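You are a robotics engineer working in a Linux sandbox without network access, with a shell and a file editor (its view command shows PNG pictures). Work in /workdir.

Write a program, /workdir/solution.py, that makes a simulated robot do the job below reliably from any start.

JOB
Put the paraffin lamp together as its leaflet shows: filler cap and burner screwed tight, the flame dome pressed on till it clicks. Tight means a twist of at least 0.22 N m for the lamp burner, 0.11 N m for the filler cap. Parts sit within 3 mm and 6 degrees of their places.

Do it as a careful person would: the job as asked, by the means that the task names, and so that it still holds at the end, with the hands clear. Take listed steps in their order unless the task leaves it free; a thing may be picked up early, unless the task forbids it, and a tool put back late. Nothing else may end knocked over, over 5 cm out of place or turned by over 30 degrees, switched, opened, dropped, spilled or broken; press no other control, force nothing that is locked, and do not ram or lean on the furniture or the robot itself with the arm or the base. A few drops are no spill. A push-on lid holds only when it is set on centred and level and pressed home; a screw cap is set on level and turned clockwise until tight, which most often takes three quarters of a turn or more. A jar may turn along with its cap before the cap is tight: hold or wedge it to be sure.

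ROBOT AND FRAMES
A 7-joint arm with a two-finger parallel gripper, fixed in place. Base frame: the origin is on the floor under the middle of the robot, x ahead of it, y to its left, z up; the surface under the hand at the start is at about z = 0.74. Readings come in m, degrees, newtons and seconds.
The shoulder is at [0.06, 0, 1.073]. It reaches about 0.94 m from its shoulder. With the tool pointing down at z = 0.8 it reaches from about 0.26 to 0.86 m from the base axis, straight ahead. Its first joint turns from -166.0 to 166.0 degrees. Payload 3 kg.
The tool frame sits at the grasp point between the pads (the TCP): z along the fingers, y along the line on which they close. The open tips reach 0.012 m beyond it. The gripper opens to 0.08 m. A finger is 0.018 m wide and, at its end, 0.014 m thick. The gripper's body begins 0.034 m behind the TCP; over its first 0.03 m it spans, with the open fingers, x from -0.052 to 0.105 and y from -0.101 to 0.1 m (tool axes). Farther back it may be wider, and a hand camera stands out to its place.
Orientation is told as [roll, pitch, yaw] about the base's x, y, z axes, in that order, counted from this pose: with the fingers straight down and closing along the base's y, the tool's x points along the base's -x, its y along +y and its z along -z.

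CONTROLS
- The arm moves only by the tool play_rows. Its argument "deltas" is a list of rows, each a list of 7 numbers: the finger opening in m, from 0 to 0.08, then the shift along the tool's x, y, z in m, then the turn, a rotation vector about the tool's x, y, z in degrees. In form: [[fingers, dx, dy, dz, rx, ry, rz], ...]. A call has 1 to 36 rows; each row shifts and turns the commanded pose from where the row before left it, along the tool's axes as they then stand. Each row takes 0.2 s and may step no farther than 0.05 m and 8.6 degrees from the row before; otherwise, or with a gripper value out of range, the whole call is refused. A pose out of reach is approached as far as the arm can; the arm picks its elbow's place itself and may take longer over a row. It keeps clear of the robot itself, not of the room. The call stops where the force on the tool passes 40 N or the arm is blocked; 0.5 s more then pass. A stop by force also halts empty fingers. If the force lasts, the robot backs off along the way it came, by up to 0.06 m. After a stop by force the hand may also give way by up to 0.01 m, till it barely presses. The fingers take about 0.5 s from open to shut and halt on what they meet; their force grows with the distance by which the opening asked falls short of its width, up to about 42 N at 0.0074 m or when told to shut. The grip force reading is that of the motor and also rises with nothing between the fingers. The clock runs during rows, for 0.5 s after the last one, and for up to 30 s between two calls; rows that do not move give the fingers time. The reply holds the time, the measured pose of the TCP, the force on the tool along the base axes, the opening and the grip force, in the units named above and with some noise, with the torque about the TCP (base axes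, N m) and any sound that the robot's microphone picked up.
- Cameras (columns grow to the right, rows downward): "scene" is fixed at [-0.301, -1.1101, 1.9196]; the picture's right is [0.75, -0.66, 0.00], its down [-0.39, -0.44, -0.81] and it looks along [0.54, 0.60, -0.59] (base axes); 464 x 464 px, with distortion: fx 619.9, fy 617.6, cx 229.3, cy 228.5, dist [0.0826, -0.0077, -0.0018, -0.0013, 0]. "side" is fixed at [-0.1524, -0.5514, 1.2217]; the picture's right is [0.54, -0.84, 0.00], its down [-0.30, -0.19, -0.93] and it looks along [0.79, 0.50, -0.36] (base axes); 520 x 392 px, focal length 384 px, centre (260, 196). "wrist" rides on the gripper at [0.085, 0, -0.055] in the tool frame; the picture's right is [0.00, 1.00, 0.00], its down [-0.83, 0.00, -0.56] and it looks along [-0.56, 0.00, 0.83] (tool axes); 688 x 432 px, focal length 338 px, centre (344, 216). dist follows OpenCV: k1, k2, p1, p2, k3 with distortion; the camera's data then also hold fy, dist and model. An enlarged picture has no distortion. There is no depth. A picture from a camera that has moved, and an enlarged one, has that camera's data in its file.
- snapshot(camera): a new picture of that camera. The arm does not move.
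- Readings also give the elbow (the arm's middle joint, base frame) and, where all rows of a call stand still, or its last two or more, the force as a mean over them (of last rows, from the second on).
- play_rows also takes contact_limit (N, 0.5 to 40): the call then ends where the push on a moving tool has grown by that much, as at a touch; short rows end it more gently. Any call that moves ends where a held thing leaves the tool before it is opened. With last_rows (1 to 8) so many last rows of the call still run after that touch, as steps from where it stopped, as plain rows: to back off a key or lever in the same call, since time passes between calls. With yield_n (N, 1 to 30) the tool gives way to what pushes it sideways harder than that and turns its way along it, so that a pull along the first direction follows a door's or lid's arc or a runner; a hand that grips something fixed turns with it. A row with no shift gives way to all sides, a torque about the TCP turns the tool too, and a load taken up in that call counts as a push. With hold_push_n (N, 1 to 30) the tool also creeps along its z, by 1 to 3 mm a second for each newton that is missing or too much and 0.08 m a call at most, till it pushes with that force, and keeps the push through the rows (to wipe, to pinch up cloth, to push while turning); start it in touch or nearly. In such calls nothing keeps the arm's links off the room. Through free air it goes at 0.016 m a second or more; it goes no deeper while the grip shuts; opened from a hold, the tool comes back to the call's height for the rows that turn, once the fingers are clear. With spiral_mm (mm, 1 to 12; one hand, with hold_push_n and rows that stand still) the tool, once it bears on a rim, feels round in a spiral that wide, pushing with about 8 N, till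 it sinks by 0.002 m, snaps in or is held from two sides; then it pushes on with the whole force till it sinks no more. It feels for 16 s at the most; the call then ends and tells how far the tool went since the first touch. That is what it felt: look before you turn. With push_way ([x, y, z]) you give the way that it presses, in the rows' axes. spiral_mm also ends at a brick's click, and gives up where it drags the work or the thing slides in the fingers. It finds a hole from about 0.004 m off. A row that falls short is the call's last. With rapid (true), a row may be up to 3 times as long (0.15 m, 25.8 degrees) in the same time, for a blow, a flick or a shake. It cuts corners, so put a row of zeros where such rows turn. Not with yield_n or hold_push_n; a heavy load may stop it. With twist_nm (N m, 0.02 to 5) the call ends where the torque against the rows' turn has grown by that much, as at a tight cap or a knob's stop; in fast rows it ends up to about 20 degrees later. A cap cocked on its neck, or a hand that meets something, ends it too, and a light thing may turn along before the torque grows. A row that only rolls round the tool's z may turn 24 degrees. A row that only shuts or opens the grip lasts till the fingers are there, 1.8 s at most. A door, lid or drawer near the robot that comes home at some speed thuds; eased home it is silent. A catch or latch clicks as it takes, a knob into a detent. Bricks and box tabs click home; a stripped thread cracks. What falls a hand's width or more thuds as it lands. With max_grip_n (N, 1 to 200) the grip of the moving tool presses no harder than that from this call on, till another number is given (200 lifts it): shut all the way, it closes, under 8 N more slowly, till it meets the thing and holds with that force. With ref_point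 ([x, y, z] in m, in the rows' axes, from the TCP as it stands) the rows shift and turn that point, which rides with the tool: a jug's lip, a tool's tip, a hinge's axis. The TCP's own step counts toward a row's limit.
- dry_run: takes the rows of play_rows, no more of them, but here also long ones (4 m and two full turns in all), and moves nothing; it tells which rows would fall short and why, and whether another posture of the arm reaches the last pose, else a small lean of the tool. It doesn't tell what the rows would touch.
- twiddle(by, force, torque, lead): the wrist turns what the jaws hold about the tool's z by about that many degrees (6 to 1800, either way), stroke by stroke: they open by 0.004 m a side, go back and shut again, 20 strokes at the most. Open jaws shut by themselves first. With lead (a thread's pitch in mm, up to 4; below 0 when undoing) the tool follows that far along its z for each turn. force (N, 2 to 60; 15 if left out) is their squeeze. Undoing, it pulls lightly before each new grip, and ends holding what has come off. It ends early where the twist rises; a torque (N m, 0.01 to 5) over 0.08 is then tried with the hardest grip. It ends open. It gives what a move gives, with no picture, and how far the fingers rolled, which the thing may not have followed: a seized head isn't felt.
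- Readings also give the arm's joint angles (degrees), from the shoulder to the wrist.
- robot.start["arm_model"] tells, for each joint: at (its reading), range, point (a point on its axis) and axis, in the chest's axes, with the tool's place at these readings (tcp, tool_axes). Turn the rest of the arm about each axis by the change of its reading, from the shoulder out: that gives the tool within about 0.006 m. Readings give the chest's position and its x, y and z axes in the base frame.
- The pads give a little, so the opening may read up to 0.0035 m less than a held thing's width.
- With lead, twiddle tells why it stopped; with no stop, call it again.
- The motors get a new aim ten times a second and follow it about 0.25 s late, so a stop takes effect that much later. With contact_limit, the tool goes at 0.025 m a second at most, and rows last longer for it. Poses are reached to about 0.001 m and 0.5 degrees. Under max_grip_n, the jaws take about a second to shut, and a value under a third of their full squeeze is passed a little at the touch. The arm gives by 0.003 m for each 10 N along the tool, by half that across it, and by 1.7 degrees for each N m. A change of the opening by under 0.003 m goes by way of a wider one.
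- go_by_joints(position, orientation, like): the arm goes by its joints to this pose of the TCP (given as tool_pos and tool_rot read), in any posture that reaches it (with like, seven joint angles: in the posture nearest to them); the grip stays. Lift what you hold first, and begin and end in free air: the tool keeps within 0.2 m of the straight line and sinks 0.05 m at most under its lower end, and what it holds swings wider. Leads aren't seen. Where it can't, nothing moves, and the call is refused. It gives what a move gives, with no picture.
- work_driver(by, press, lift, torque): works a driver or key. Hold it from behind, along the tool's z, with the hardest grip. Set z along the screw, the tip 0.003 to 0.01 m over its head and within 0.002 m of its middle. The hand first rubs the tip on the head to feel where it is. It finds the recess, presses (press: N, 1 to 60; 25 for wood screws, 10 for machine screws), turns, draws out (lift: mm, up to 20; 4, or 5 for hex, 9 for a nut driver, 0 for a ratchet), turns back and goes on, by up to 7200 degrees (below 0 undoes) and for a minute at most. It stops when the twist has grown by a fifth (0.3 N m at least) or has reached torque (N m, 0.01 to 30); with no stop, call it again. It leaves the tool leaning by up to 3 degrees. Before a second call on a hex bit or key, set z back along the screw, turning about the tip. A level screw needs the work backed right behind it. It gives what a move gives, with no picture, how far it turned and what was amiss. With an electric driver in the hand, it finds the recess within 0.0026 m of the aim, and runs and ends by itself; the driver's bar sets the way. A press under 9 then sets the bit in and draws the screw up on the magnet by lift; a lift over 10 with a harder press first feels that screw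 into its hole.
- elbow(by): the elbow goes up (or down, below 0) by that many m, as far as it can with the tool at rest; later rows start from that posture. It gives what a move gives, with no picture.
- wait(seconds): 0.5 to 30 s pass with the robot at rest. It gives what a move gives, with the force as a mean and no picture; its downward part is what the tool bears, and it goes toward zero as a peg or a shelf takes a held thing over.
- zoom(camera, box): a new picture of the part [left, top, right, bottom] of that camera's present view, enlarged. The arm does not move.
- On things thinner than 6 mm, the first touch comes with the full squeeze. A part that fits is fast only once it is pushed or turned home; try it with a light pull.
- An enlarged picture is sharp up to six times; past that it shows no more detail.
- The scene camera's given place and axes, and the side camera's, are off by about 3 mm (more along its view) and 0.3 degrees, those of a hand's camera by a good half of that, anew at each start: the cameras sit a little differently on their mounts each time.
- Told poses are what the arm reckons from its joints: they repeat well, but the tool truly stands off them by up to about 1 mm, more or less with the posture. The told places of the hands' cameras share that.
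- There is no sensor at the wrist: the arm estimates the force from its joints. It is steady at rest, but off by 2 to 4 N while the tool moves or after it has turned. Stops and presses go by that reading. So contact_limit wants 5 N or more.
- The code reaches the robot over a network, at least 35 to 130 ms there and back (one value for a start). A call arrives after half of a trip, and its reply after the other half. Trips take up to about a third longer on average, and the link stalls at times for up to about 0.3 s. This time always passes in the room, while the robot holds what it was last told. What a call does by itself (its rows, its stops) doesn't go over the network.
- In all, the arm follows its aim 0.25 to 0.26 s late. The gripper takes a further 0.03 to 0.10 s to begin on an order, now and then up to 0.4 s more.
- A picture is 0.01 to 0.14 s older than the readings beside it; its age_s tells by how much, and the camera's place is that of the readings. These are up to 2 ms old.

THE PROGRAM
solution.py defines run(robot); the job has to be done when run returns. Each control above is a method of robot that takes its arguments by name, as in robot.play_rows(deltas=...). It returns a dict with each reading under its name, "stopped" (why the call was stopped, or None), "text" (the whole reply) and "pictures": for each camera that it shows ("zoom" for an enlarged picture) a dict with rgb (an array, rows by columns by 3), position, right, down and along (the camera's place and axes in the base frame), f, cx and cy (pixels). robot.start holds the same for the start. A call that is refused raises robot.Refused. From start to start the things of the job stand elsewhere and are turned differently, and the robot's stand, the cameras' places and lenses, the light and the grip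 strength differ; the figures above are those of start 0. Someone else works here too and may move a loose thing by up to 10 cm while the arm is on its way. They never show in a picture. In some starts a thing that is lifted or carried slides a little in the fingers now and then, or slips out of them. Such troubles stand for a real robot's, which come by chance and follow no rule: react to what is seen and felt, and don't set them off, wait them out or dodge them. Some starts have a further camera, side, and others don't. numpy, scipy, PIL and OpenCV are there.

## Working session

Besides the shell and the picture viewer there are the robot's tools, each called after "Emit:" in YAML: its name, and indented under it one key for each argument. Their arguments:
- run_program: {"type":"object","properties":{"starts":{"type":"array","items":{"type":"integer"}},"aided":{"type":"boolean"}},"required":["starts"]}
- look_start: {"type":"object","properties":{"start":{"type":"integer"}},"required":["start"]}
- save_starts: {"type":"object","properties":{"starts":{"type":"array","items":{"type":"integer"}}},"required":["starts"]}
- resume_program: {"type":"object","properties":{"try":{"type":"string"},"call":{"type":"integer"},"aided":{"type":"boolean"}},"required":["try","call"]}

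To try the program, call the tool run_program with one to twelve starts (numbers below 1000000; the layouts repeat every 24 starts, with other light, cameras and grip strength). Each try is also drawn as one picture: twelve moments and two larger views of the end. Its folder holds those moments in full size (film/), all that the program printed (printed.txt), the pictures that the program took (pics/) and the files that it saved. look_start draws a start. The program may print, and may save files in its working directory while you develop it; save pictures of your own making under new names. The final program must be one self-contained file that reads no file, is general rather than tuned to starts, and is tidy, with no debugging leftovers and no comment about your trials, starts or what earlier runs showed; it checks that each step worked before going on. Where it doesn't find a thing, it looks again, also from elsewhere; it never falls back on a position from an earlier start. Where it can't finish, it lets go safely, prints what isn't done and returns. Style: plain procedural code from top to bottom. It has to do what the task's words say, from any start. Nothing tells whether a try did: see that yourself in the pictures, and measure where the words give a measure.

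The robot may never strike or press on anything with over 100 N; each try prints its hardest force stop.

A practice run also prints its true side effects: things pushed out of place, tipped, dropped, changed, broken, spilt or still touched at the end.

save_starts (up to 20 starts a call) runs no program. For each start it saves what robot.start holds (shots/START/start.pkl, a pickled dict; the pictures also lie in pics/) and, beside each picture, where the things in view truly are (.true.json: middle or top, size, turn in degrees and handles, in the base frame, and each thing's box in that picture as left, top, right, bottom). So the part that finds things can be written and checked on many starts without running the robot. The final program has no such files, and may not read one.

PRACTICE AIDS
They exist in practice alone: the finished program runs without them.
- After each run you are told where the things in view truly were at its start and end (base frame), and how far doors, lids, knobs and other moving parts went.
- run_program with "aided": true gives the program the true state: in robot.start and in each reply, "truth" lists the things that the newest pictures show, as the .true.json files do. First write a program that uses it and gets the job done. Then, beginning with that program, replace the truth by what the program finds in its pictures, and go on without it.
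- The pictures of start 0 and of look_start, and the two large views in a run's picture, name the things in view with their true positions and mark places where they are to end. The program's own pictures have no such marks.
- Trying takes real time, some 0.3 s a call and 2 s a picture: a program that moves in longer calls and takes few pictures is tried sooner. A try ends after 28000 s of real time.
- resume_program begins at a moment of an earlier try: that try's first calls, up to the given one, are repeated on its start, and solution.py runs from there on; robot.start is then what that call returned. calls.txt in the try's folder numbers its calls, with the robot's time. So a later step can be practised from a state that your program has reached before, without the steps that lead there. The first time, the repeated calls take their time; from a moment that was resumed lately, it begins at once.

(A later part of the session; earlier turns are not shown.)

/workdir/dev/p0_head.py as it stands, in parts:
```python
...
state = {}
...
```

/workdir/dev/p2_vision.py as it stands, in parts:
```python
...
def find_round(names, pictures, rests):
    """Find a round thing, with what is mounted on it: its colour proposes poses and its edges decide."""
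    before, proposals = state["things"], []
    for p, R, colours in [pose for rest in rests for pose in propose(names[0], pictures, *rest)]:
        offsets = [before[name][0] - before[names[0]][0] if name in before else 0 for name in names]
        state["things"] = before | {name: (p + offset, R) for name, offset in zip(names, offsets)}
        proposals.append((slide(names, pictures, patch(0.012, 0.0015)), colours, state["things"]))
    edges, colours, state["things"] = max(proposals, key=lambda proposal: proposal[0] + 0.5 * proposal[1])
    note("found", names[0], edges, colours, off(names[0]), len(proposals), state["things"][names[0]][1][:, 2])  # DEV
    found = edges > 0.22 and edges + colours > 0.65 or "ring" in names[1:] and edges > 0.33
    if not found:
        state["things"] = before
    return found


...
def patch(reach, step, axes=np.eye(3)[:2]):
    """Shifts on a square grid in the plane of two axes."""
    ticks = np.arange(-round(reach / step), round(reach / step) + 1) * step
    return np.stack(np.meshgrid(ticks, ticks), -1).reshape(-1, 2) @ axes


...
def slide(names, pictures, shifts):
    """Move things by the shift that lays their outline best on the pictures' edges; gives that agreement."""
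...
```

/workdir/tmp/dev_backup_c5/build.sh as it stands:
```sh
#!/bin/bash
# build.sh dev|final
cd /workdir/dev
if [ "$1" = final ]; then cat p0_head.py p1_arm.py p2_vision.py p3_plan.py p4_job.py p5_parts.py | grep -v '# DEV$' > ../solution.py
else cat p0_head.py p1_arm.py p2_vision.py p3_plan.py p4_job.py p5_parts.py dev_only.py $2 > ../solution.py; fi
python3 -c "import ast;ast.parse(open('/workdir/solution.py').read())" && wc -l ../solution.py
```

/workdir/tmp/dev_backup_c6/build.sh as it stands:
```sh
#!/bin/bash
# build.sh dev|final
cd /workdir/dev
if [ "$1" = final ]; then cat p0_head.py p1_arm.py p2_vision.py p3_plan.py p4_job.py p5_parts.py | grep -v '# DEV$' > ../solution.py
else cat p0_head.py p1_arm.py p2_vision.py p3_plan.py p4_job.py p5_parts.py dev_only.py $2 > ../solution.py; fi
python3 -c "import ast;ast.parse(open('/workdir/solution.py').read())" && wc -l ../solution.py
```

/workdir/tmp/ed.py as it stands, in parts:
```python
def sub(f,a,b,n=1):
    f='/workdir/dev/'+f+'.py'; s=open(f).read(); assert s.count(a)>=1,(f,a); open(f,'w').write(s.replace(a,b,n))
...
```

```bash
cd /workdir; cat dev/p3_plan.py dev/p4_job.py
```

```text
# ---------------------------------------------------------------- keeping clear

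def box_faces(x0, x1, y0, y1, z0, z1):
    points = np.stack(np.meshgrid(line(x0, x1, 0.012), line(y0, y1, 0.012), line(z0, z1, 0.012)), -1).reshape(-1, 3)
    return points[((points == [x0, y0, z0]) | (points == [x1, y1, z1])).any(1)]


def gap_to(names, points, reach):
    """For each row of points, the least distance to the surfaces of these things, up to `reach`."""
    if not names:
        return np.full(points.shape[:2], reach)
    tree = cKDTree(np.vstack([surface(name) for name in names]))
    return np.minimum(tree.query(points, distance_upper_bound=reach)[0], reach)


def clearance(angles, handled=()):
    """For each posture, the least gap between the arm, with what it holds, and the things on the table.

    The fingers may touch the things that are handled; the rest of the hand must only just miss those."""
    w = (state["reading"]["width"] if state["held"] else state["opening"]) / 2
    finger = np.vstack([box_faces(-0.009, 0.009, w, w + 0.015, -0.01, 0.012), box_faces(-0.01, 0.01, w, w + 0.03, -0.035, -0.015)])
    front = [finger, finger * [1, -1, 1]]
    if state["held"]:
        front.append((surface(state["held"], 0.012) - tool()[0]) @ tool()[1])
    places, axes, p, R = chain(angles)
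    front = p[:, None] + np.vstack(front) @ R.transpose(0, 2, 1)
    body = p[:, None] + np.vstack([box_faces(*box) for box in HAND]) @ R.transpose(0, 2, 1)
    wrist, elbow = places[:, 5], places[:, 3]
    arm = [p - back * R[:, :, 2] for back in (0.15, 0.18, 0.21, 0.24)] + [wrist + side * axes[:, 5] for side in (-0.07, 0, 0.07)]
    arm = np.stack([*arm, *np.linspace(wrist, elbow, 10), *np.linspace(elbow, places[:, 1], 6)], 1)
    radius = np.where(np.arange(arm.shape[1]) < 4, 0.052, 0.066)
    things = [name for name in state["things"] if name != state["held"]]
    gaps = [gap_to([name for name in things if name not in handled], np.hstack([front, body]), 0.05),
            gap_to(things, arm, 0.12) - radius, arm[..., 2] - radius - state["table"],
            np.where(gap_to([name for name in things if name in handled], body, 0.01) > 0.004, 1, 0),
            np.where(body[..., 2] > state["table"] + 0.006, 1, 0),
            (state["bounds"] - body[..., :2]).min(2), (state["bounds"] - arm[..., :2]).min(2) - radius]
    return np.hstack(gaps).min(1)


def upright_lean():
    """The lean of the hand at which the held part stands upright."""
    axis = state["grip"][1][:, 2]
    return np.degrees(np.arctan2(axis[0], -axis[2]))


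def travel(goal):
    """Go to a posture by the joints, over raised and drawn-in postures where the direct way is not clear."""
    ends = np.array([joints(), goal])
    _, _, p, R = chain(ends)
    inward = (state["shoulder"] - p) * [1, 1, 0]
    stops = []
    for q, at, axes, way in zip(ends, p, R, inward):
        shifts = [up * UP + share * way for up in (0.06, 0.15, 0.27) for share in (0, 0.15, 0.35)]
        raised, ok = solve(at + shifts, [axes] * len(shifts), q)
        stops.append([q, *raised[ok]])
    routes = [np.array([ends[0], a, b, ends[1]]) for a in stops[0] for b in stops[1]]
    routes.sort(key=lambda route: np.abs(np.diff(route, axis=0) * [1, 1, 1, 1, 0.5, 0.5, 0.1]).sum())
    at_ends = clearance(ends) - 0.003
    best, most = None, -np.inf
    for route in routes:
        path = np.vstack([line(a, b, 5) for a, b in zip(route, route[1:])])
        tcp, gaps = chain(path)[2], clearance(path)
        wanted = np.minimum(0.035, (at_ends + 0.1 * np.linalg.norm(tcp[:, None] - p, axis=2)).min(1))
        spare = (gaps - wanted).min()
        if spare > most and (gaps >= np.minimum(wanted, 0.008)).all() and tcp[:, 2].min() > p[:, 2].min() - 0.02:
            best, most = route, spare
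        if most >= 0:
            break
    if best is None:
        raise Trouble("there is no clear way for the arm")
    note("travel", most, at_ends, [int(np.abs(a - b).max()) for a, b in zip(best, best[1:])])  # DEV
    for a, b in zip(best, best[1:]):
        for q in line(a, b, 100)[1:] if np.abs(a - b).max() > 0.01 else []:
            stopped = jump(q)["stopped"]
            follow_hand()
            if stopped:
                raise Trouble(f"the arm was stopped on its way: {stopped}")


def follow_hand():
    """Keep the held part with the tool, and notice if it has gone."""
    name = state["held"]
    if name:
        p, R = tool()
        state["things"][name] = p + R @ state["grip"][0], R @ state["grip"][1]
        if abs(state["reading"]["width"] - state["width"]) > 0.005:
            state.update(held=None, lost=name)
            state["dropped"].add(name)
            raise Trouble(f"the {name} has slipped out of the fingers")


def approaches(points, axes, rise, handled):
    """Rate tool poses that are entered from above; gives their merit and the postures at the top."""
    high, ok = solve(points + rise * UP, axes)
    low, reached = solve(points, axes, high)
    ok &= reached & (np.abs(high - low).max(1) < 40)
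    merit = np.full(len(points), -np.inf)
    if ok.any():
        gaps = np.min([clearance(q[ok], handled) for q in np.linspace(low, high, 4)], axis=0)
        least, most = limits()
        room = np.min([np.minimum(q - least, most - q).min(1) for q in (low[ok], high[ok])], axis=0)
        merit[ok] = np.where(gaps > 0.007, np.minimum(gaps / 0.03, 1) + 0.5 * np.minimum(room / 20, 1), -np.inf)
    return merit - np.abs(high - joints()).sum(1) / (1000 if state["held"] else 4000), high


def face(spot, offset, lean, heading):
    """Bring a spot to a place in the tool's frame, as near to this heading as can be; tells whether it could."""
    swings = np.arange(-180, 180, 15)
    axes = np.array([tool_axes(bearing(spot) + heading + swing, lean) for swing in swings])
    merit, postures = approaches(spot - axes @ offset, axes, 0, ())
    if np.isfinite(merit.max()):
        travel(postures[np.argmax(merit - np.abs(swings) / 60)])
    return np.isfinite(merit.max())


# ---------------------------------------------------------------- looking

def survey():
    """Look over the table and find all that is on it, from further places if something is missing."""
    set_fingers(0.004)
    sought = [name for name in (*PRISMS, *LOOKS) if name not in state["lamp"][1:]]
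    pictures = []
    for swing in (0, 14, -14):
        for distance, height, angle, heading, lean in SURVEY:
            at = state["shoulder"] * [1, 1, 0] + turn(np.radians(angle + swing) * UP) @ [distance, 0, height]
            (q,), (ok,) = solve(at, tool_axes(angle + swing + heading, lean))
            if ok and clearance(q)[0] > 0.03:
                travel(q)
                pictures.append(shoot())
        missing = find_all(sought, pictures) if pictures else sought
        if not missing:
            # What lies behind and beside the things, such as a wall, is unknown and counts as solid.
            state["seen"] += [place(name)[:2] for name in state["things"]]
            state["bounds"] = np.max(state["seen"], axis=0) + 0.16
            return pictures
        state["dropped"].update(set(missing) & set(STEPS))
    raise Trouble("not found: " + ", ".join(missing))


def find_lamp():
    """Find the lamp anew from just above where it stood, with a part in the hand; tells whether it showed."""
    rise_by(0.05)
    return not find_all(["tank"], [shoot()], ["leaflet", state["held"]])


def find_all(names, pictures, ignored=()):
    """Find these things one by one, blanking each in the pictures; gives those that are missing."""
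    missing = []
    for picture in pictures:
        picture["open"] = picture["free"].copy()
        for name in ignored:
            cover(picture, picture["open"], surface(name), 4)
    for name in names:
        if name in PRISMS:
            found = find_prism(name, pictures)
        elif name == "tank":
            found = find_round(state["lamp"], pictures, [(0, 0)]) and ("wick" in state["lamp"] or find_spout(pictures))
        else:
            rests = RESTS[name] if name in state["dropped"] else [IN_HOLDER] * (name == "burner")
            found = find_round([name], pictures, [(0, 0), *rests]) or name in PALE and find_pale(name, pictures)
        if not found:
            missing.append(name)
        elif name not in ("holder", "chimney"):
            for picture in pictures:
                cover(picture, picture["open"], surface(name), 1)
    return missing


def find_spout(pictures):
    """Find the filler spout, or the cap on it, as the patch of brass on the tank's top."""
    places = place("tank") + circle(0.055, 0, 360)
    points = places[:, None] + circle(0.005, 0.073, 12)
    brass = sum(sample(colour_map(picture, "brass") * picture["open"], project(picture, points)).mean(1) for picture in pictures)
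    shift = places[brass.argmax()] - place("spout")
    displace([name for name in ("spout", "cap") if name in state["lamp"]], shift)
    return brass.max() > 0.12 * len(pictures)


def measure(names, group=(), freedom=LEVEL, reach=0.008):
    """Fit things in an enlarged picture, and move their group along; tells whether they are there.

    A pale thing in glaring light need not show all of its outline."""
    points = np.vstack([surface(name) for name in names])
    low, high = points.min(0), points.max(0)
    picture = shoot((low + high) / 2, (high - low).max() / 2 + reach + 0.004)
    before, was = dict(state["things"]), place(names[0])
    agreement = slide(names, [picture], patch(reach, 0.0005))
    share = refine(names, picture, freedom)
    note("measure", names, agreement, share, (place(names[0]) - was) * 1000, off(names[0]), picture=picture, names=names)  # DEV
    glare = sample(picture["smooth"].min(2), project(picture, surface(names[0]))[None]) > 248
    if min(share / 0.3, (share + agreement) / 0.72) < 1 - min(glare.mean(), 0.8) * (names[0] in PALE):
        state["things"] = before
        return False
    others = [name for name in group if name not in names]
    if others:
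        displace(others, (place(names[0]) - was) * [1, 1, 0])
    return True


def examine(name):
    """Tell from close by how a dropped part has come to rest."""
    half, (p, R) = PROFILES[name][:, 1].max() / 2, state["things"][name]
    middle, pictures = p + half * R[:, 2], []
    set_fingers(0.004)
    for lean, heading in ((15, -60), (15, 60), (35, 180)):
        if face(middle, (0, 0, 0.07 + half), lean, heading):
            pictures.append(shoot(middle, max(half, PROFILES[name][:, 0].max()) + 0.015))
    fits = []
    for rest in [(0, 0), *RESTS[name]]:
        for foot, axes in zip(*resting(name, *rest, half, 4)):
            state["things"][name] = [*middle[:2], state["table"]] + foot, axes
            fits.append((slide([name], pictures, patch(0.01, 0.0007)), state["things"][name]))
    agreement, state["things"][name] = max(fits, key=lambda fit: fit[0])
    for picture in pictures:
        refine([name], picture, SPIN)
        note("examine", name, agreement, state["things"][name][1][:, 2], off(name), picture=picture, names=[name])  # DEV
    if agreement < 0.22:
        raise Trouble(f"it is not clear how the {name} lies")


def calibrate(overview):
    """Find the hand camera's mounting error, and the tank's place with it, from views of the neck all round."""
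    neck, pictures = place("neck"), []
    top = 0.079 * UP
    for view in CHECK_VIEWS:
        if face(neck + top, *view):
            pictures.append(shoot(neck + top, 0.028))
    start, found = np.r_[neck[:2], TABLE, np.zeros(6)], np.r_[neck, state["mount"]]
    trust = np.diag(0.00015 / np.array([1, 1, 0.002, 0.002, 0.002, 0.002, 0.004, 0.004, 0.004]))
    for reach in (0.01, 0.001):
        rows, misses = [trust], [trust @ (start - found)]
        for picture in pictures:
            state["things"]["neck"] = found[:3], np.eye(3)
            slide(["neck"], [picture], patch(reach, 0.0005))
            if refine(["neck"], picture, LEVEL) > 0.35:
                ray, hand = place("neck") + top - camera(picture)[0], picture["hand"][1]
                across = np.eye(3) - np.outer(ray, ray) / (ray @ ray)
                rows.append(across @ np.hstack([np.eye(3), -hand, np.cross(ray, hand.T).T]))
                misses.append(across @ (place("neck") - found[:3]))
        step = np.linalg.lstsq(np.vstack(rows), np.concatenate(misses))[0]
        found = found + step
        state["mount"] = found[3:]
    left = [np.linalg.norm(miss - row @ step) for row, miss in zip(rows[1:], misses[1:])]
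    note("cal", np.array(left) * 1000, found[3:6] * 1000, np.degrees(found[6:]), (found[2] - TABLE) * 1000)  # DEV
    state["things"]["neck"] = state["things"]["tank"]
    if len(left) < max(5, len(pictures) - 2) or max(left) > 0.001:
        state["mount"] = np.zeros(6)
        raise Trouble("the views of the tank do not agree")
    displace(state["lamp"], found[:3] - place("tank"))
    state.update(table=found[2], calibrated=True)
    for name in STEPS:
        displace([name], (found[2] - TABLE) * UP)
        slide([name], overview, patch(0.008, 0.001))
    find_prism("holder", overview)
```

```bash
cd /workdir; sed -n 1,360p dev/p5_parts.py
```

```text
# ---------------------------------------------------------------- carrying the parts

def seat(name, level):
    """Where the part's bottom lies on the lamp."""
    return place(STEPS[name]["guide"][0]) * [1, 1, 0] + (state["table"] + STEPS[name][level] / 1000) * UP


def grip_points(name, bottom, axes):
    """Where the TCP stands when the fingers, with these axes, hold the part."""
    if name == state["held"]:
        return bottom - axes @ state["grip"][0]
    height = STEPS[name]["tips"] / 1000 - 0.012 * axes[..., 2:, 2] + 0.009 * np.abs(axes[..., 2:, 0])
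    return bottom + height * UP - (0.003 * axes[..., 2] * [1, 1, 0] if name == "shade" else 0)


def plan_grip(name, bottom, lean, rise, handled):
    """The best heading for holding a part at a place: its merit, the tool's axes and the posture above."""
    axes = np.array([tool_axes(yaw, lean) for yaw in range(0, 360, 10)])
    merit, postures = approaches(grip_points(name, bottom, axes), axes, rise, handled)
    best = merit.argmax()
    return merit[best], axes[best], postures[best]


def lift_over(name):
    return (STEPS[name]["over"] - STEPS[name]["rest"]) / 1000 + (0.02 if name in ("chimney", "shade") else 0.05)


def open_round(name, width=None):
    set_fingers((width or STEPS[name]["width"] / 1000) + (0.009 if name == "ring" else 0.016))


def rise_by(height):
    glide(tool()[0] + height * UP, step=0.01)
    follow_hand()


def draw_off():
    """Lift the open fingers over the top of whatever stands between them."""
    p, points = tool()[0], np.vstack([surface(name) for name in state["things"]])
    top = points[np.linalg.norm((points - p)[:, :2], axis=1) < 0.05, 2].max(initial=0)
    rise_by(max(0.05, top + 0.03 - p[2]))


def lower(goal, beyond=0.0):
    """Go straight down to a place, or a little beyond, until the hand bears on something; gives the height left.

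    The force reading wavers, so a stop counts as a touch only near the goal or if the hand gets no further."""
    left = np.inf
    while True:
        stopped = glide(goal - beyond * UP, step=0.002, contact_limit=7)
        follow_hand()
        before, left = left, tool()[0][2] - goal[2]
        if not stopped or left < 0.0015 or before - left < 0.0008:
            note("lower", (tool()[0] - goal) * 1000, state["reading"]["force"])  # DEV
            return left


def descend(p, R, height=0.015):
    """Bring the open fingers down round a part."""
    glide(p + height * UP, R)
    settle(p + height * UP, R)
    if lower(p) > 0.002:
        raise Trouble("the fingers met something on their way down")
    settle(p, R)


def grasp(name, width):
    """Shut the fingers on a part, which squares it to the pads, and measure how it lies in them."""
    reading = set_fingers(0.0)["width"]
    note("grip", name, reading, state["reading"]["finger_force"])  # DEV
    if abs(reading - width) > (0.004 if upright(name) else 0.007):
        raise Trouble(f"the fingers missed the {name}")
    p, R = tool()
    bottom, axis = (place(name) - p) @ R, state["things"][name][1][:, 2] @ R
    square, along = turn([0, np.arctan2(axis[0], axis[2]), 0]), -bottom @ axis
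    state.update(held=name, width=reading, grip=((bottom + along * (axis - square[:, 2])) * [1, 0, 1], square))
    state["first_fit"] = None if upright(name) else (1, 0)
    check_grip()


def rise_to_see(name):
    return PROFILES[name][:, 1].max() - STEPS[name]["tips"] / 1000 + 0.045


def plan_pick(name, for_lamp=True):
    """The best grip on a standing part, at a lean that also suits the lamp: merit, tool axes and posture above."""
    open_round(name)
    handled = [name, *(state["lamp"] if name in state["lamp"] else ["holder"] if name == "burner" else [])]
    options = []
    for lean in (62, 70) if name == "shade" and (for_lamp or name in state["lamp"]) else (0, 15, 25, 35, 45, 55, -15):
        here, R, posture = plan_grip(name, place(name), lean, rise_to_see(name), handled)
        there = plan_grip(name, seat(name, "rest"), lean, lift_over(name), state["lamp"] + [name])[0] if for_lamp else 2
        options.append((min(here, there) - abs(lean) / 120, R, posture))
        if min(here, there) > 1.25:
            break
    note("pick", name, [round(o[0], 2) for o in options])  # DEV
    return max(options, key=lambda option: option[0])


def pick(name, for_lamp=True):
    """Take a part from the table or the lamp and lift it."""
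    if name in state["dropped"] and name not in state["lamp"]:
        stand_up(name)
    merit, R, posture = with_room(plan_pick, name, 0.3, -5) if for_lamp else plan_pick(name, False)
    if np.isinf(merit) and for_lamp:
        pick(name, for_lamp=False)
        put_down()
        raise Trouble(f"the {name} had to be moved for a grip that suits the lamp")
    if np.isinf(merit):
        raise Trouble(f"the hand can't get at the {name}")
    rise = rise_to_see(name)
    travel(posture)
    for _ in range(2):
        planned = grip_points(name, place(name), R)
        settle(planned + rise * UP, R)
        if not measure([name]):
            raise Trouble(f"the {name} is not where it was seen")
        p = grip_points(name, place(name), R)
        if np.linalg.norm(p - planned) < 0.004:
            break
    descend(p, R, rise - 0.04)
    grasp(name, STEPS[name]["width"] / 1000)
    if name in state["lamp"]:
        state["lamp"].remove(name)
        rise_by(lift_over(name))
    else:
        rise_by(0.05)


def check_grip():
    """Measure how the held part lies in the fingers, also after it has slid or swung there.

    The first fit, with the part still standing, tells how clearly it shows and how far too low a fit puts it."""
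    follow_hand()
    name, (p, R) = state["held"], tool()
    start, points = state["things"][name], surface(name)
    picture = shoot(points.mean(0), np.ptp(points, axis=0).max() / 2 + 0.012)
    guesses = [(drop, 0, patch(0.002, 0.0003)) for drop in np.arange(0, 0.025, 0.002)]
    guesses += [(0.006, swing, patch(0.012, 0.0005, R.T[::2])) for swing in sorted(range(-32, 33, 4), key=abs)]
    fits = []
    for drop, swing, shifts in guesses:
        about = turn(np.radians(swing) * R[:, 1])
        state["things"][name] = p + about @ (start[0] - p) - drop * UP, about @ start[1]
        slide([name], [picture], shifts)
        freedom = [[*size * axis, 0, 0, 0] for size, axis in zip((0.002, 0.0005, 0.002), R.T)]
        freedom += [[*np.cross(size * axis, place(name) - p), *size * axis] for size, axis in zip((0.005, 0.04), R.T)]
        fits.append((refine([name], picture, np.array(freedom)) - 0.05 * bool(fits), state["things"][name]))
        state["first_fit"] = state["first_fit"] or (fits[0][0], np.clip(start[0][2] - place(name)[2], -0.0015, 0.0015))
        if fits[0][0] > 0.85 * state["first_fit"][0]:
            break
    share, (at, axes) = max(fits, key=lambda fit: fit[0])
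    state["things"][name] = at, axes  # DEV
    note("inhand", name, share, len(fits), (at - start[0]) @ R * 1000, np.degrees(axes[:, 2] @ R - start[1][:, 2] @ R), picture=picture, names=[name])  # DEV
    if share > 0.5:
        state["grip"] = (at + state["first_fit"][1] * UP - p) @ R, R.T @ axes
    follow_hand()


def height_over(bottom):
    """How high the held part stands over a place, by a new look at it."""
    check_grip()
    return place(state["held"])[2] - bottom[2]


def carry(bottom, rise, handled, tilt=0):
    """Bring the held part over a place, upright or at this tilt; gives the tool's axes."""
    name = state["held"]
    for _ in range(3):
        offset, axes = state["grip"]
        merit, R, posture = plan_grip(name, bottom, upright_lean() - tilt, rise, handled)
        if np.isinf(merit):
            raise Trouble(f"the hand can't bring the {name} to its place")
        travel(posture)
        settle(bottom + rise * UP - R @ offset, R)
        check_grip()
        if np.linalg.norm(state["grip"][1][:, 2] - axes[:, 2]) < 0.02 and np.linalg.norm(state["grip"][0] - offset) < 0.004:
            break
    return R


def let_go():
    """Release the held part where it stands and draw the fingers off it."""
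    name, state["held"] = state["held"], None
    open_round(name, state["width"] + 0.001)
    draw_off()


def free_spots(name):
    """A few well separated spots with the most room, on the part of the table where things have stood."""
    others = [other for other in state["things"] if other != name]
    xs, ys = (line(values.min(), values.max(), 0.02) for values in np.transpose(state["seen"]))
    spots = np.array([(x, y, state["table"]) for x in xs for y in ys if 0.42 < np.hypot(x, y) < 0.75])
    room = gap_to(others, spots[:, None] + np.outer([0.02, 0.1], UP), 0.16).min(1)
    room -= 0.03 * np.linalg.norm(spots - place(name), axis=1)
    chosen = []
    for spot in spots[np.argsort(-room)]:
        if len(chosen) < 4 and all(np.linalg.norm(spot - other) > 0.08 for other in chosen):
            chosen.append(spot)
    return chosen


def put_down():
    """Set the held part on a free spot of the table: so nearly upright that it will stand, or else on its side."""
    name, lean = state["held"], upright_lean()
    steady = np.degrees(np.arctan(1.2 * PROFILES[name][1, 0] / PROFILES[name][:, 1].max()))
    flat = min((tilt for _, tilt in RESTS[name] if tilt), default=0)
    spots = free_spots(name)
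    plans = [(spot + dip(name, np.cos(np.radians(tilt))) * UP, np.copysign(tilt, lean))
             for tilt in (*np.arange(0, min(steady, 45), 5), *np.arange(flat, flat + 31, 5)) for spot in spots]
    bottom, tilt = next((plan for plan in plans if plan_grip(name, plan[0], lean - plan[1], 0.04, ())[0] > 0), plans[0])
    note("put down", name, bottom, lean, tilt)  # DEV
    R = carry(bottom, 0.04, (), tilt)
    p = grip_points(name, bottom, R)
    glide(p + 0.012 * UP, R)
    if lower(p, 0.006) > 0.002 and height_over(bottom) > 0.008:
        raise Trouble(f"the {name} does not go down to the table")
    if tilt:
        state["dropped"].add(name)
    else:
        state["things"][name] = bottom, np.eye(3)
    let_go()


def fallen_grips(name, side):
    """Grips at one place on a fallen part: merit, width, opening, TCP, tool axes and the posture above.

    The hand leans towards the part's top. Where there is no room, the pads close askew and swing the part round."""
    bottom, R = state["things"][name]
    middle, heading = bottom + side[0] / 1000 * R[:, 2], np.degrees(np.arctan2(R[1, 2], R[0, 2]))
    axes = np.array([tool_axes(heading + yaw, lean) for yaw in range(0, 360, 15) for lean in range(-25, 56, 10)] * 2)
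    points = middle - np.repeat([0, 0.006], len(axes) // 2)[:, None] * axes[:, :, 2]
    points[:, 2] = np.maximum(points[:, 2], state["table"] + 0.003 - 0.012 * axes[:, 2, 2] + 0.009 * np.abs(axes[:, 2, 0]))
    axis = R[:, 2] @ axes
    skew, lean = np.abs(axis[:, 1]), np.degrees(np.arctan2(axis[:, 0], -axis[:, 2]))
    cost = (np.abs(lean - 15) / 60 if side == SIDES[name][0] else 1.5) + 1.5 * skew + 40 * np.linalg.norm(points - middle, axis=1)
    openings = np.round((side[1] + 18 * skew) / np.sqrt(1.0001 - skew ** 2) + 16) / 1000
    grips, was = [], state["opening"]
    for opening in np.unique(openings[skew < np.sin(np.radians(side[2] + 1))]):
        state["opening"], these = opening, np.flatnonzero(openings == opening)
        for k, merit, posture in zip(these, *approaches(points[these], axes[these], 0.1, [name])):
            grips.append((merit - cost[k], side[1] / 1000, float(opening), points[k], axes[k], posture))
    state["opening"] = was
    return grips


def plan_fallen(name):
    return max((grip for side in SIDES[name] for grip in fallen_grips(name, side)), key=lambda grip: grip[0])


def stand_up(name):
    """Stand a dropped part upright on the table. One that lies awkwardly is first laid down in a better way."""
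    for _ in range(5):
        examine(name)
        if upright(name):
            state["dropped"].remove(name)
            return
        merit, width, opening, p, R, posture = with_room(plan_fallen, name, -5, -5)
        note("fallen", name, merit, width, opening, posture, R[:, 2], state["things"][name][1][:, 2] @ R)  # DEV
        if np.isinf(merit):
            raise Trouble(f"the hand can't get at the fallen {name}")
        travel(posture)
        set_fingers(opening)
        descend(p, R, 0.03)
        grasp(name, width)
        rise_by(0.1)
        put_down()
        survey()
    raise Trouble(f"the {name} does not stay upright")


def merit_without(others, plan, name):
    things = state["things"]
    state["things"] = {key: pose for key, pose in things.items() if key not in others}
    merit = plan(name)[0]
    state["things"] = things
    return merit


def loose_parts(name):
    return [other for other in STEPS if other not in (name, *state["lamp"], *state["aside"])]


def set_aside(plan, name, merit):
    """If loose parts spoil a plan, put the worst of them elsewhere; tells whether they did."""
    if merit_without(loose_parts(name), plan, name) <= merit + 0.25:
        return False
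    loose = sorted(loose_parts(name), key=lambda other: np.linalg.norm(place(other) - place(name)))
    state["aside"].append(max(loose, key=lambda other: merit_without([other], plan, name)))
    pick(state["aside"][-1], for_lamp=False)
    put_down()
    return True


def plan_slide(thing, shift):
    """Move the tank or the holder in thought, with its load; gives the merit, TCP, axes and posture of the grip for it."""
    (p, R), (handle, width, pace) = state["things"][thing], HANDLES[thing]
    group = state["lamp"] if thing == "tank" else [thing] + ["burner"] * bool(np.linalg.norm(place("burner") - p) < 0.075)
    axes = np.array([R @ tool_axes(yaw, lean) for yaw in range(0, 360, pace) for lean in (0, 15, -15, 30, -30)])
    points = np.tile(p + R @ handle, (len(axes), 1))
    state.update(opening=min(width + 0.016, 0.08), things=dict(state["things"]))
    merit, postures = approaches(points, axes, 0.05, [thing, "neck"])
    displace(group, shift)
    merit = np.minimum(merit, approaches(points + shift, axes, 0.05, [thing, "neck"])[0])
    free = gap_to([other for other in state["things"] if other not in group], surface(thing)[None], 0.02).min() > 0.012
    return merit.max() if free else -np.inf, points[0], axes[merit.argmax()], postures[merit.argmax()]


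def slide_away(plan, name, merit):
    """If it helps a plan to slide the tank or the holder by a few centimetres, do so; tells whether it did."""
    before, options = state["things"], []
    for thing in HANDLES.keys() - state["aside"] - ({"tank"} if "burner" in state["lamp"] else set()):
        for shift in circle(0.04, 0, 8):
            if plan_slide(thing, shift)[0] > 0:
                options.append((merit_without(loose_parts(name), plan, name), thing, shift))
            state["things"] = before
    better, thing, shift = max(options, key=lambda option: option[0], default=(merit, None, None))
    note("slide", name, merit, better, thing, shift, len(options))  # DEV
    if better <= merit + 0.25:
        return False
    _, p, R, posture = plan_slide(thing, shift)
    after, state["things"], opening = state["things"], before, state["opening"]
    travel(posture)
    set_fingers(opening)
    descend(p, R, 0.025)
    state["aside"].append(thing)
    if abs(set_fingers(0.0)["width"] - HANDLES[thing][1]) > 0.004 or glide(p + shift, step=0.003, contact_limit=25):
        raise Trouble(f"the {thing} could not be slid")
    state["things"] = after
    set_fingers(opening)
    draw_off()
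    survey()
    return True


def with_room(plan, name, good, poor):
    """Make a plan for a part, after making room for it if its merit is not good, or even poor."""
    while (best := plan(name))[0] < good:
        if not (set_aside(plan, name, best[0]) or best[0] < poor and slide_away(plan, name, best[0])):
            break
    return best


def goes_down(name, p):
    return lower(p, 0.005) < 0.002 or height_over(seat(name, "rest")) < 0.002


def lower_onto(name, feel):
    """Aim the held part at its place and lower it, feeling round if asked to; where it catches, lift it again."""
    step = STEPS[name]
    for again in (False, True):
        R = carry(seat(name, "rest"), lift_over(name), state["lamp"])
        if measure(step["guide"], state["lamp"]):
            break
        if again or not find_lamp():
            raise Trouble("the lamp is not where it was seen")
    p = grip_points(name, seat(name, "rest"), R)
    entry = p + ((step["over"] - step["rest"]) / 1000 + 0.003) * UP
    glide(entry, R)
```

```bash
cd /workdir; sed -n 361,700p dev/p5_parts.py; cat dev/dev_only.py; cat tmp/ed.py
```

```text
    settle(entry, R)
    if entry[2] - p[2] > 0.02 and lower(p + 0.018 * UP) < 0.002:
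        settle(tool()[0] * UP + p * [1, 1, 0], R)
    down = goes_down(name, p)
    if feel and not down:
        call("play_rows", deltas=[[0] * 7] * 5, hold_push_n=8, spiral_mm=2, push_way=(-UP @ R).tolist())
        note("spiral", state["reading"]["stopped"], (tool()[0] - p) * 1000)  # DEV
        rise_by(0.002)
        down = goes_down(name, tool()[0] * [1, 1, 0] + p[2] * UP)
    if not down:
        note("CAUGHT", name)  # DEV
        rise_by(p[2] + lift_over(name) - tool()[0][2])
    return down


def set_on(name):
    """Set the held part on the lamp, let go and see that it sits there."""
    if not (lower_onto(name, feel=False) or lower_onto(name, feel=True)):
        raise Trouble(f"the {name} does not go down to its place")
    note("set", name, (place(name) - seat(name, "rest")) * 1000, off(name))  # DEV
    let_go()
    if not sits(name):
        raise Trouble(f"the {name} is not on the lamp")


def sits(name):
    """Look whether a part is on the lamp; one that sits off its place is taken off again."""
    state["things"][name] = seat(name, "rest"), np.eye(3)
    if not measure([name]):
        del state["things"][name]
        return False
    state["lamp"].append(name)
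    miss = np.linalg.norm(place(name) - seat(name, "rest"))
    note("placed", name, (place(name) - seat(name, "rest")) * 1000, yaw_on_tank(name))  # DEV
    if miss > 0.003:
        pick(name)
        raise Trouble(f"the {name} sat {1000 * miss:.1f} mm off its place")
    return True


# ---------------------------------------------------------------- making the parts fast

def roll(degrees, pace, **options):
    """Turn the hand about its axis, clockwise; tells why it stopped, if it did."""
    count = int(max(1, np.ceil(abs(degrees) / pace)))
    return call("play_rows", deltas=[[state["opening"], 0, 0, 0, 0, 0, degrees / count]] * count, **options)["stopped"]


def rolled(posture, degrees):
    """A posture with the hand rolled on, and the tool's axes there."""
    posture = posture + degrees * np.eye(7)[6]
    return posture, chain(posture)[3][0]


def free_roll(name):
    """The widest free roll of the hand round a part on the lamp, and the posture above the part at its start."""
    open_round(name)
    merit, R, posture = plan_grip(name, seat(name, "rest"), 0, 0.04, [name, *state["lamp"]])
    rolls = np.arange(-195, 66, 5)
    postures = np.tile(solve(grip_points(name, seat(name, "home"), R), R, posture)[0], (len(rolls), 1))
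    postures[:, 6] = rolls
    free = np.isfinite(merit) & (clearance(postures, [name, *state["lamp"]]) > 0.012)
    widest = max(np.split(rolls, np.flatnonzero(~free)), key=len)[1:]
    if not len(widest):
        return 0, posture
    span = min(np.ptp(widest), 240)
    return span, rolled(posture, widest.mean() - span / 2 - posture[6])[0]


def plan_strokes(name):
    span, posture = with_room(free_roll, name, 180, 90)
    note("strokes", name, span)  # DEV
    if span < 60:
        raise Trouble(f"the hand has no room to turn the {name}")
    return posture, span


def follow_thread(name, degrees):
    """Keep track of a part's height on its thread."""
    height = np.clip(place(name)[2] - LEAD * degrees / 360, seat(name, "home")[2], seat(name, "rest")[2])
    displace([name], (height - place(name)[2]) * UP)


def thread_left(name):
    """How many degrees a part has still to go down its thread."""
    return 360 * (place(name)[2] - seat(name, "home")[2]) / LEAD


def stroke(name, degrees, **options):
    """Turn a part with the full grip, while pressing the tank to the table; the pads slip where it is tight."""
    set_fingers(0.0)
    call("play_rows", deltas=[[0, 0, 0, 0.002, 0, 0, 0]])
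    stopped = roll(degrees, 4, **options)
    note("firm", state["reading"]["wrist_torque"], state["reading"]["force"], state["reading"]["finger_force"], stopped)  # DEV
    call("play_rows", deltas=[[0, 0, 0, -0.002, 0, 0, 0]])
    open_round(name)
    follow_thread(name, degrees)
    return stopped


def reach_round(name, posture, R):
    """Set the open fingers round a part on the lamp, after a look at where it stands."""
    travel(posture)
    if not measure([name], state["lamp"]):
        raise Trouble(f"the {name} is not where it was seen")
    descend(grip_points(name, place(name), R), R)


def unscrew(name, degrees):
    posture, span = plan_strokes(name)
    count = int(np.ceil(degrees / span))
    posture, R = rolled(posture, degrees / count)
    for _ in range(count):
        reach_round(name, posture, R)
        stroke(name, -degrees / count)
        rise_by(0.04)


def screw(name):
    """Turn a part down its whole thread, until the twist has risen well past what counts as tight.

    If the run down ends without that rise, the twist is tried in short strokes; two in a row must meet it."""
    posture, span = plan_strokes(name)
    posture, R = rolled(posture, 0)
    reach_round(name, posture, R)
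    twist, stops, turned = STEPS[name]["twist"], 0, 0
    while stops < 2 and turned < 1600:
        if thread_left(name) > 1:
            by = float(min(span, thread_left(name) + 70))
            reply = call("twiddle", by=by, force=15, torque=1.4 * twist, lead=1000 * LEAD)
            stopped, by = reply["stopped"], reply["fingers rolled"]
            follow_thread(name, by)
            stops += "twist" in str(stopped) and thread_left(name) < 180
            note("twiddle", turned + by, (tool()[0] - grip_points(name, place(name), R)) * 1000, reply["force"], reply["strokes"], stopped)  # DEV
        else:
            stopped, by = stroke(name, 48, twist_nm=twist + 0.09), 48
        stops, turned = stops + 1 if stopped else 0, turned + by
        roll(posture[6] - joints()[6], 24)
        settle(grip_points(name, place(name), R), R)
    if stops < 2 or thread_left(name) >= 180:
        rise_by(0.05)
        unscrew(name, min(turned, 1080) + 180)
        pick(name)
        raise Trouble(f"the {name} did not run down its thread")
    stroke(name, 36)
    rise_by(0.05)
    follow_thread(name, 180)
    if not measure([name], state["lamp"]):
        raise Trouble(f"the {name} does not show at the foot of its thread")
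    note("yaw", name, yaw_on_tank(name))  # DEV


def wick_offset():
    """How far the wick tube stands off the burner's axis, from one picture of both."""
    picture = shoot(place("burner") + 0.025 * UP, 0.034)
    for name in ("burner", "wick"):
        slide([name], [picture], patch(0.003, 0.00025))
    shares = [refine([name], picture, LEVEL) for name in ("burner", "wick")]
    offset = (place("wick") - place("burner")) * [1, 1, 0]
    note("offset", offset * 1000, np.array(shares), picture=picture, names=["burner", "wick"])  # DEV
    if min(shares) < 0.4:
        raise Trouble("the wick tube does not show in the burner")
    return offset


def nudge_wick(offset):
    """Push the loose wick tube back by its offset with one pad; the fingers step more finely than the arm."""
    way = offset / np.linalg.norm(offset)
    posture, span = plan_strokes("burner")
    along = way @ rolled(posture, 0)[1]
    posture, R = rolled(posture, min(span, np.degrees(np.arctan2(-along[0], along[1])) % 180))
    travel(posture)
    set_fingers(0.034)
    measure(["wick"], reach=0.003)
    descend(place("wick") - 0.003 * way + 0.086 * UP, R, 0.008)
    measure(["wick"], reach=0.002)
    goal = place("wick") - offset
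    opening = 2 * ((place("wick") - tool()[0]) @ way + 0.0115)
    for _ in range(20):
        left = (place("wick") - goal) @ way
        note("nudge", opening * 1000, left * 1000, (place("wick") - goal) * 1000)  # DEV
        if left < 0.00015 or opening < 0.019:
            break
        opening -= 2 * left
        set_fingers(opening)
        set_fingers(0.034)
        measure(["wick"], reach=0.002)
    rise_by(0.03)


def centre_wick(within):
    """The tight burner clamps the wick tube, and the dome only holds if the tube stands in the middle."""
    for _ in range(5):
        offset = wick_offset()
        if np.linalg.norm(offset) < within:
            return
        unscrew("burner", 100)
        nudge_wick(offset)
        screw("burner")
    raise Trouble("the wick tube does not stay in the middle of the burner")


def dome_holds():
    """The dome snaps as it goes home, and pops if it comes loose again."""
    return state["sounds"].rfind("snap") > state["sounds"].rfind("pop")


def press_dome():
    """Press the dome home with the shut fingertips; if it will not stay, take it off and see to the wick tube."""
    for force in (14, 22):
        if dome_holds():
            return
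        set_fingers(0.004)
        top = place("dome") * [1, 1, 0] + (seat("dome", "home")[2] + PROFILES["dome"][:, 1].max() + 0.012) * UP
        axes = np.array([tool_axes(yaw) for yaw in range(0, 360, 10)])
        merit, postures = approaches(np.tile(top, (len(axes), 1)), axes, 0.02, state["lamp"])
        if np.isinf(merit.max()):
            raise Trouble("the hand can't get at the dome to press it")
        travel(postures[merit.argmax()])
        settle(top + 0.012 * UP, axes[merit.argmax()])
        lower(top)
        call("play_rows", deltas=[[0.004, 0, 0, 0, 0, 0, 0]] * 12, hold_push_n=force)
        note("pressed", (tool()[0] - top) * 1000, state["reading"]["force"], state["sounds"])  # DEV
        rise_by(0.04)
        call("wait", seconds=2)
    if not dome_holds():
        pick("dome", for_lamp=False)
        put_down()
        travel(plan_strokes("burner")[0])
        centre_wick(0.0003)
        raise Trouble("the dome did not stay on")


# ---------------------------------------------------------------- the job

def steps_from(name):
    return list(STEPS)[list(STEPS).index(name):]


def fit_part(name):
    """Do one step of the leaflet. When it is done again, the later parts come off first."""
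    for later in steps_from(name)[:0:-1]:
        if later in state["lamp"]:
            pick(later, for_lamp=False)
            put_down()
    if name not in state["lamp"]:
        if "twist" in STEPS[name]:
            with_room(free_roll, name, 180, 90)
        pick(name)
        set_on(name)
    elif "twist" in STEPS[name] and thread_left(name) < 180:
        unscrew(name, 100)
    if "twist" in STEPS[name]:
        screw(name)
    if name == "burner":
        centre_wick(0.00045)
    if name == "dome":
        press_dome()


def back_off():
    """Free and lift the hand. A part that it still holds is put down; one lost over the lamp may have landed right."""
    try:
        follow_hand()
    except Trouble as trouble:
        print(trouble)
    lost, state["lost"] = state["lost"], None
    if state["held"]:
        rise_by(0.04)
        put_down()
        return
    if state["opening"] == 0:
        set_fingers(min(state["reading"]["width"] + 0.012, 0.08))
    draw_off()
    if lost and np.linalg.norm((place(lost) - seat(lost, "rest"))[:2]) < 0.02:
        open_round(lost)
        sits(lost)


def with_retries(name):
    """Fit a part; after a trouble, look over the table afresh and go on from how things stand."""
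    for attempt in range(6):
        try:
            if attempt:
                back_off()
            if not state["calibrated"]:
                calibrate(survey())
            elif attempt:
                survey()
            fit_part(name)
            return True
        except Trouble as trouble:
            note("TROUBLE", trouble)  # DEV
            print(f"{name}: {trouble}")
    return False


def withdraw():
    """Put down what is still held and take the hand away from the things."""
    try:
        back_off()
        travel(solve(state["shoulder"] + [0.33, 0, 0.1], DOWN)[0][0])
    except Trouble as trouble:
        print(trouble)
        if state["held"]:
            lower(tool()[0] * [1, 1, 0] + state["table"] * UP)
            let_go()


def run(robot):
    start = robot.start
    model = {key: np.array(value, float) for key, value in start["arm_model"].items()}
    chest = np.array(start["chest position"])
    state.update(robot=robot, reading=start, model=model, chest=chest, shoulder=chest + model["point"][0], opening=0.08,
                 table=TABLE, mount=np.zeros(6), calibrated=False, things={}, lamp=["tank", "neck", "spout"], aside=[],
                 held=None, lost=None, dropped=set(), sounds="", seen=[], bounds=np.full(2, np.inf))
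    state["first view"] = start["pictures"]["wrist"], tool()
    begin()  # DEV
    set_fingers(0.004, max_grip_n=GRIP)
    to_do = list(STEPS)
    for _ in range(2 * len(STEPS)):
        if to_do and with_retries(to_do[0]):
            to_do.pop(0)
        else:
            break
        if "dome" not in to_do and not dome_holds():
            print("the dome has come loose")
            to_do = steps_from("dome")
    withdraw()
    if "dome" not in to_do and not dome_holds():
        to_do.insert(0, "dome")
    if "crack" in state["sounds"]:
        to_do.insert(0, "a thread (it has cracked)")
    print("Not done: " + ", ".join(to_do) if to_do else "The lamp is put together.")


import pickle, time
TRUTH = {}
LONG = {'tank': 'lamp tank', 'neck': 'lamp tank', 'shade': 'lamp shade', 'ring': 'shade ring', 'burner': 'lamp burner', 'dome': 'flame dome', 'wick': 'wick tube', 'cap': 'filler cap', 'chimney': 'lamp chimney', 'leaflet': 'lamp leaflet', 'holder': 'wooden wick holder'}
LOG = open('log.txt', 'w')
COUNT = [0, 0]
_call = call
def call(name, **a):
    r = _call(name, **a)
    COUNT[0] += 1
    for t in r.get('truth') or []: TRUTH[t['name']] = t
    if r.get('stopped') and name != 'twiddle' and 'as much as was asked' not in r['stopped']: note('STOP', name, r['stopped'][:110])
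    if r.get('heard'): note('HEARD', r['heard'], name)
    return r
def begin():
    for t in state['robot'].start.get('truth') or []: TRUTH[t['name']] = t
def off(name):
    t = TRUTH.get(LONG.get(name))
    return '' if t is None else 'err%s' % ((place(name)[:2] + state['things'][name][1][:2, 2] * t['size'][2] / 2 - t['centre'][:2]) * 1000).round(1)
def yaw_on_tank(name):
    if LONG[name] not in TRUTH: return ''
    return (TRUTH[LONG[name]]['yaw'] - TRUTH['lamp tank']['yaw']) % 360, TRUTH['lamp tank']['yaw']
def fmt(x):
    if isinstance(x, (float, np.floating)): return '%.3g' % x
    if isinstance(x, np.ndarray): return '[' + ' '.join('%.3g' % v if abs(v) < 100 else '%.0f' % v for v in np.round(x.astype(float).ravel(), 3 if np.abs(x).max() < 1.3 else 1)) + ']'
    if isinstance(x, (list, tuple)): return '(' + ' '.join(fmt(v) for v in x) + ')'
    return str(x)
def note(*a, picture=None, names=None):
    tag = ''
    if picture is not None:
        COUNT[1] += 1
        tag = ' fit%02d' % COUNT[1]
        im = picture['rgb'][:, :, ::-1].copy()
        pts = outline(names, picture)[0]
        if len(pts):
            for u in project(picture, pts): cv2.circle(im, (int(u[0] * 8), int(u[1] * 8)), 6, (255, 0, 255), -1, cv2.LINE_AA, 3)
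        cv2.putText(im, tag + ' ' + a[0] + ' ' + ','.join(names), (5, 20), 0, .6, (255, 255, 255), 1)
        cv2.imwrite('fit%02d.jpg' % COUNT[1], im)
        pickle.dump(({k: v for k, v in picture.items() if k not in ('smooth', 'grain', 'tones', 'free', 'open')}, state['reading']['width'], dict(state['things']), state['mount'], a[0], names, state.get('grip'), dict(TRUTH)), open('fit%02d.pkl' % COUNT[1], 'wb'))
    LOG.write('%d t%.0f ' % (COUNT[0], state['reading'].get('clock', 0)) + ' '.join(fmt(x) for x in a) + tag + '\n'); LOG.flush()
def tri(names, h=0.15):
    "triangulate z of pieces on the lamp from four sides"
    q0 = joints(); rows = {n: [] for n in names}; keep = dict(state['things'])
    for yaw in (0, 90, 180, 270):
        R = tool_axes(bearing(place('neck')) + yaw - 20)
        (q,), (ok,) = solve(place('neck') + h * UP, R)
        if not ok or clearance(q, state['lamp'])[0] < .01: continue
        travel(q); pic = shoot(place('neck') + .09 * UP, .036 if 'spout' not in names and 'cap' not in names else .07); out = []
        for n in names:
            slide([n], [pic], patch(.002, .00025)); s = refine([n], pic, LEVEL); pts = outline([n], pic)[0]
            if s < .4: continue
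            c = place(n) * [1, 1, 0] + pts[:, 2].mean() * UP; ray = c - camera(pic)[0]
            rows[n].append((place(n)[:2], ray[:2] / ray[2])); out.append((n, (place(n) - keep[n][0])[:2] * 1000, s))
        note('view', yaw, out, picture=pic, names=names); state['things'] = dict(keep)
    for n, r in rows.items():
        if len(r) < 2: continue
        A = np.vstack([np.c_[np.eye(2), -t] for _, t in r]); b = np.concatenate([p for p, _ in r]); x = np.linalg.lstsq(A, b)[0]
        note('TRI', n, (x[:2] - keep['neck'][0][:2]) * 1000, 'dz', (x[2] + keep[n][0][2] - keep['neck'][0][2]) * 1000, (b - A @ x) * 1000)
    travel(q0)
def sub(f,a,b,n=1):
    f='/workdir/dev/'+f+'.py'; s=open(f).read(); assert s.count(a)>=1,(f,a); open(f,'w').write(s.replace(a,b,n))
def block(f,start,end,new):
    f='/workdir/dev/'+f+'.py'; s=open(f).read(); a=s.index(start); b=s.index(end,a) if end else len(s); open(f,'w').write(s[:a]+new+s[b:])
```

```bash
cd /workdir; ls; ls tries 2>/dev/null | tail -30; grep -h "found tank" $(find . -name log.txt -path '*05[1-5]*') | cut -c1-130
```

```text
dev
mont.py
pics
runs
shots
solution.py
start0
tmp
20 t23 found tank 0.719 0.396 err[-2.   2.5] 4 [0 0 1]
57 t86 found tank 0.755 0.408 err[-0.5  1. ] 5 [0 0 1]
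20 t24 found tank 0.666 0.393 err[-1. -1.] 4 [0 0 1]
20 t25 found tank 0.707 0.366 err[-1.5  0.5] 4 [0 0 1]
340 t504 found tank 0.7 0.354 err[-2.  1.] 5 [0 0 1]
368 t550 found tank 0.702 0.348 err[-2.  1.] 5 [0 0 1]
396 t597 found tank 0.701 0.348 err[-2.  1.] 5 [0 0 1]
424 t643 found tank 0.699 0.35 err[-2.  1.] 5 [0 0 1]
452 t689 found tank 0.703 0.352 err[-2.  1.] 5 [0 0 1]
20 t25 found tank 0.756 0.356 err[2.5 0. ] 4 [0 0 1]
20 t23 found tank 0.697 0.364 err[ 1. -1.] 4 [0 0 1]
20 t26 found tank 0.628 0.383 err[-0.5  0. ] 4 [0 0 1]
20 t26 found tank 0.698 0.373 err[0.5 0.5] 4 [0 0 1]
66 t120 found tank 0.661 0.333 err[-0.5  0. ] 5 [0 0 1]
158 t274 found tank 0.524 0.352 err[ 3. -1.] 5 [0 0 1]
203 t326 found tank 0.5 0.36 err[ 0.5 -3. ] 5 [0 0 1]
369 t574 found tank 0.341 0.351 err[13.  -9.5] 5 [0 0 1]
407 t624 found tank 0.641 0.391 err[-0.5  1. ] 5 [0 0 1]
472 t710 found tank 0.319 0.216 err[-7.  -0.5] 5 [0 0 1]
503 t755 found tank 0.657 0.387 err[-0.5  1. ] 5 [0 0 1]
570 t842 found tank 0.328 0.355 err[12.  2.] 5 [0 0 1]
641 t928 found tank 0.608 0.226 err[-0.5  0. ] 5 [0 0 1]
715 t1020 found tank 0.0942 0 err[ 17. -39.] 5 [0 0 1]
746 t1063 found tank 0.301 0.324 err[-13.   -2.5] 5 [0 0 1]
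766 t1098 found tank 0.609 0.276 err[-1.  0.] 5 [0 0 1]
143 t855 found tank 0.721 0.333 err[2. 1.] 5 [0 0 1]
20 t27 found tank 0.709 0.372 err[-1.5 -1. ] 4 [0 0 1]
40 t80 found tank 0.718 0.386 err[-1.  0.] 5 [0 0 1]
20 t27 found tank 0.714 0.424 err[0. 0.] 4 [0 0 1]
87 t136 found tank 0.727 0.393 err[-1.   0.5] 5 [0 0 1]
259 t383 found tank 0.611 0.393 err[0.5 0.5] 5 [0 0 1]
506 t723 found tank 0.681 0.38 err[-0.5  0.5] 5 [0 0 1]
654 t912 found tank 0.629 0.245 err[2. 0.] 5 [0 0 1]
739 t1024 found tank 0.613 0.227 err[ 1.5 -0.5] 5 [0 0 1]
20 t27 found tank 0.721 0.369 err[-0.5 -0.5] 4 [0 0 1]
351 t562 found tank 0.706 0.372 err[ 0.  -1.5] 5 [0 0 1]
```

```bash
cd /workdir; cat dev/x.py; ls runs | tail -12; cd tmp; python3 - <<'E'
from ed import *
sub('p2_vision','''    before, proposals = state["things"], []
    for p, R, colours in''','''    before, proposals = state["things"], []
    reach, least = (0.03, 0.42) if names[0] == "tank" else (0.012, 0.22)
    for p, R, colours in''')
sub('p2_vision','''proposals.append((slide(names, pictures, patch(0.012, 0.0015)), colours, state["things"]))''','''proposals.append((slide(names, pictures, patch(reach, 0.0015)), colours, state["things"]))''')
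sub('p2_vision','''    edges, colours, state["things"] = max(proposals, key=lambda proposal: proposal[0] + 0.5 * proposal[1])
''','''    _, colours, state["things"] = max(proposals, key=lambda proposal: proposal[0] + 0.5 * proposal[1])
    edges = slide(names, pictures, patch(0.004, 0.001))
''')
sub('p2_vision','''    found = edges > 0.22 and edges + colours > 0.65 or "ring" in names[1:] and edges > 0.33
''','''    found = edges > least and edges + colours > 0.65 or "ring" in names[1:] and edges > least
''')
E
cd ..; dev/build.sh dev; cat tmp/t_find.py
```

```text
_lower_onto, DONE = lower_onto, set()
SH = dict(cap=(-.05,.06), wick=(.07,.02), burner=(-.02,-.08), dome=(.06,-.07), ring=(-.08,0), chimney=(0,.09), shade=(.03,-.05))
def lower_onto(name, feel):
    if name not in DONE:
        DONE.add(name); displace(state['lamp'], np.array([*SH[name], 0])); note('FAKE MOVE', name)
    return _lower_onto(name, feel)
041_start27
051_start107
051_start223
051_start26
051_start34
051_start368
051_start80
052_start368
053_start24
053_start26
054_start29
055_start53
1632 ../solution.py
from t_rect import *
import multiprocessing as mp
def one(arg):
    out=[]
    def note(*a,**k):
        if a[0]=='prism': out.append('%s %.2f'%(a[1][:4],a[4]))
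        if a[0]=='found': out.append('%s %.2f/%.2f:%.0f'%(a[1][:4],a[2],a[3],np.linalg.norm(S.place(a[1])[:2]-T[S.LONG[a[1]]]['centre'][:2])*1000))
    S.note=note
    if arg.isdigit(): T,pics=survey_pics(int(arg))
    else:
        run,_,k=arg.partition(':'); s=int(run.split('start')[1]); base(s); T,_=pickle.load(open(f'/workdir/runs/011_start{s%24}/survey.pkl','rb'))
        k=int(k or 0); pics=[load_pic(f) for f in wrist_pics(run,0)[k:k+8]]
    S.state['dropped']=set(); miss=S.find_all([*S.PRISMS,*S.LOOKS],pics)
    if 'holder' in S.state['things'] and 'wooden wick holder' in T: out.append('h:%.0f'%(np.linalg.norm(S.place('holder')[:2]-T['wooden wick holder']['centre'][:2])*1000))
    return f'{arg[-9:]:>9} '+' '.join(out).replace('0.','.')+(f' MISSING {miss}' if miss else '')
if __name__=='__main__':
    with mp.Pool(4) as p:
        for r in p.imap(one,sys.argv[1:]): print(r)
```

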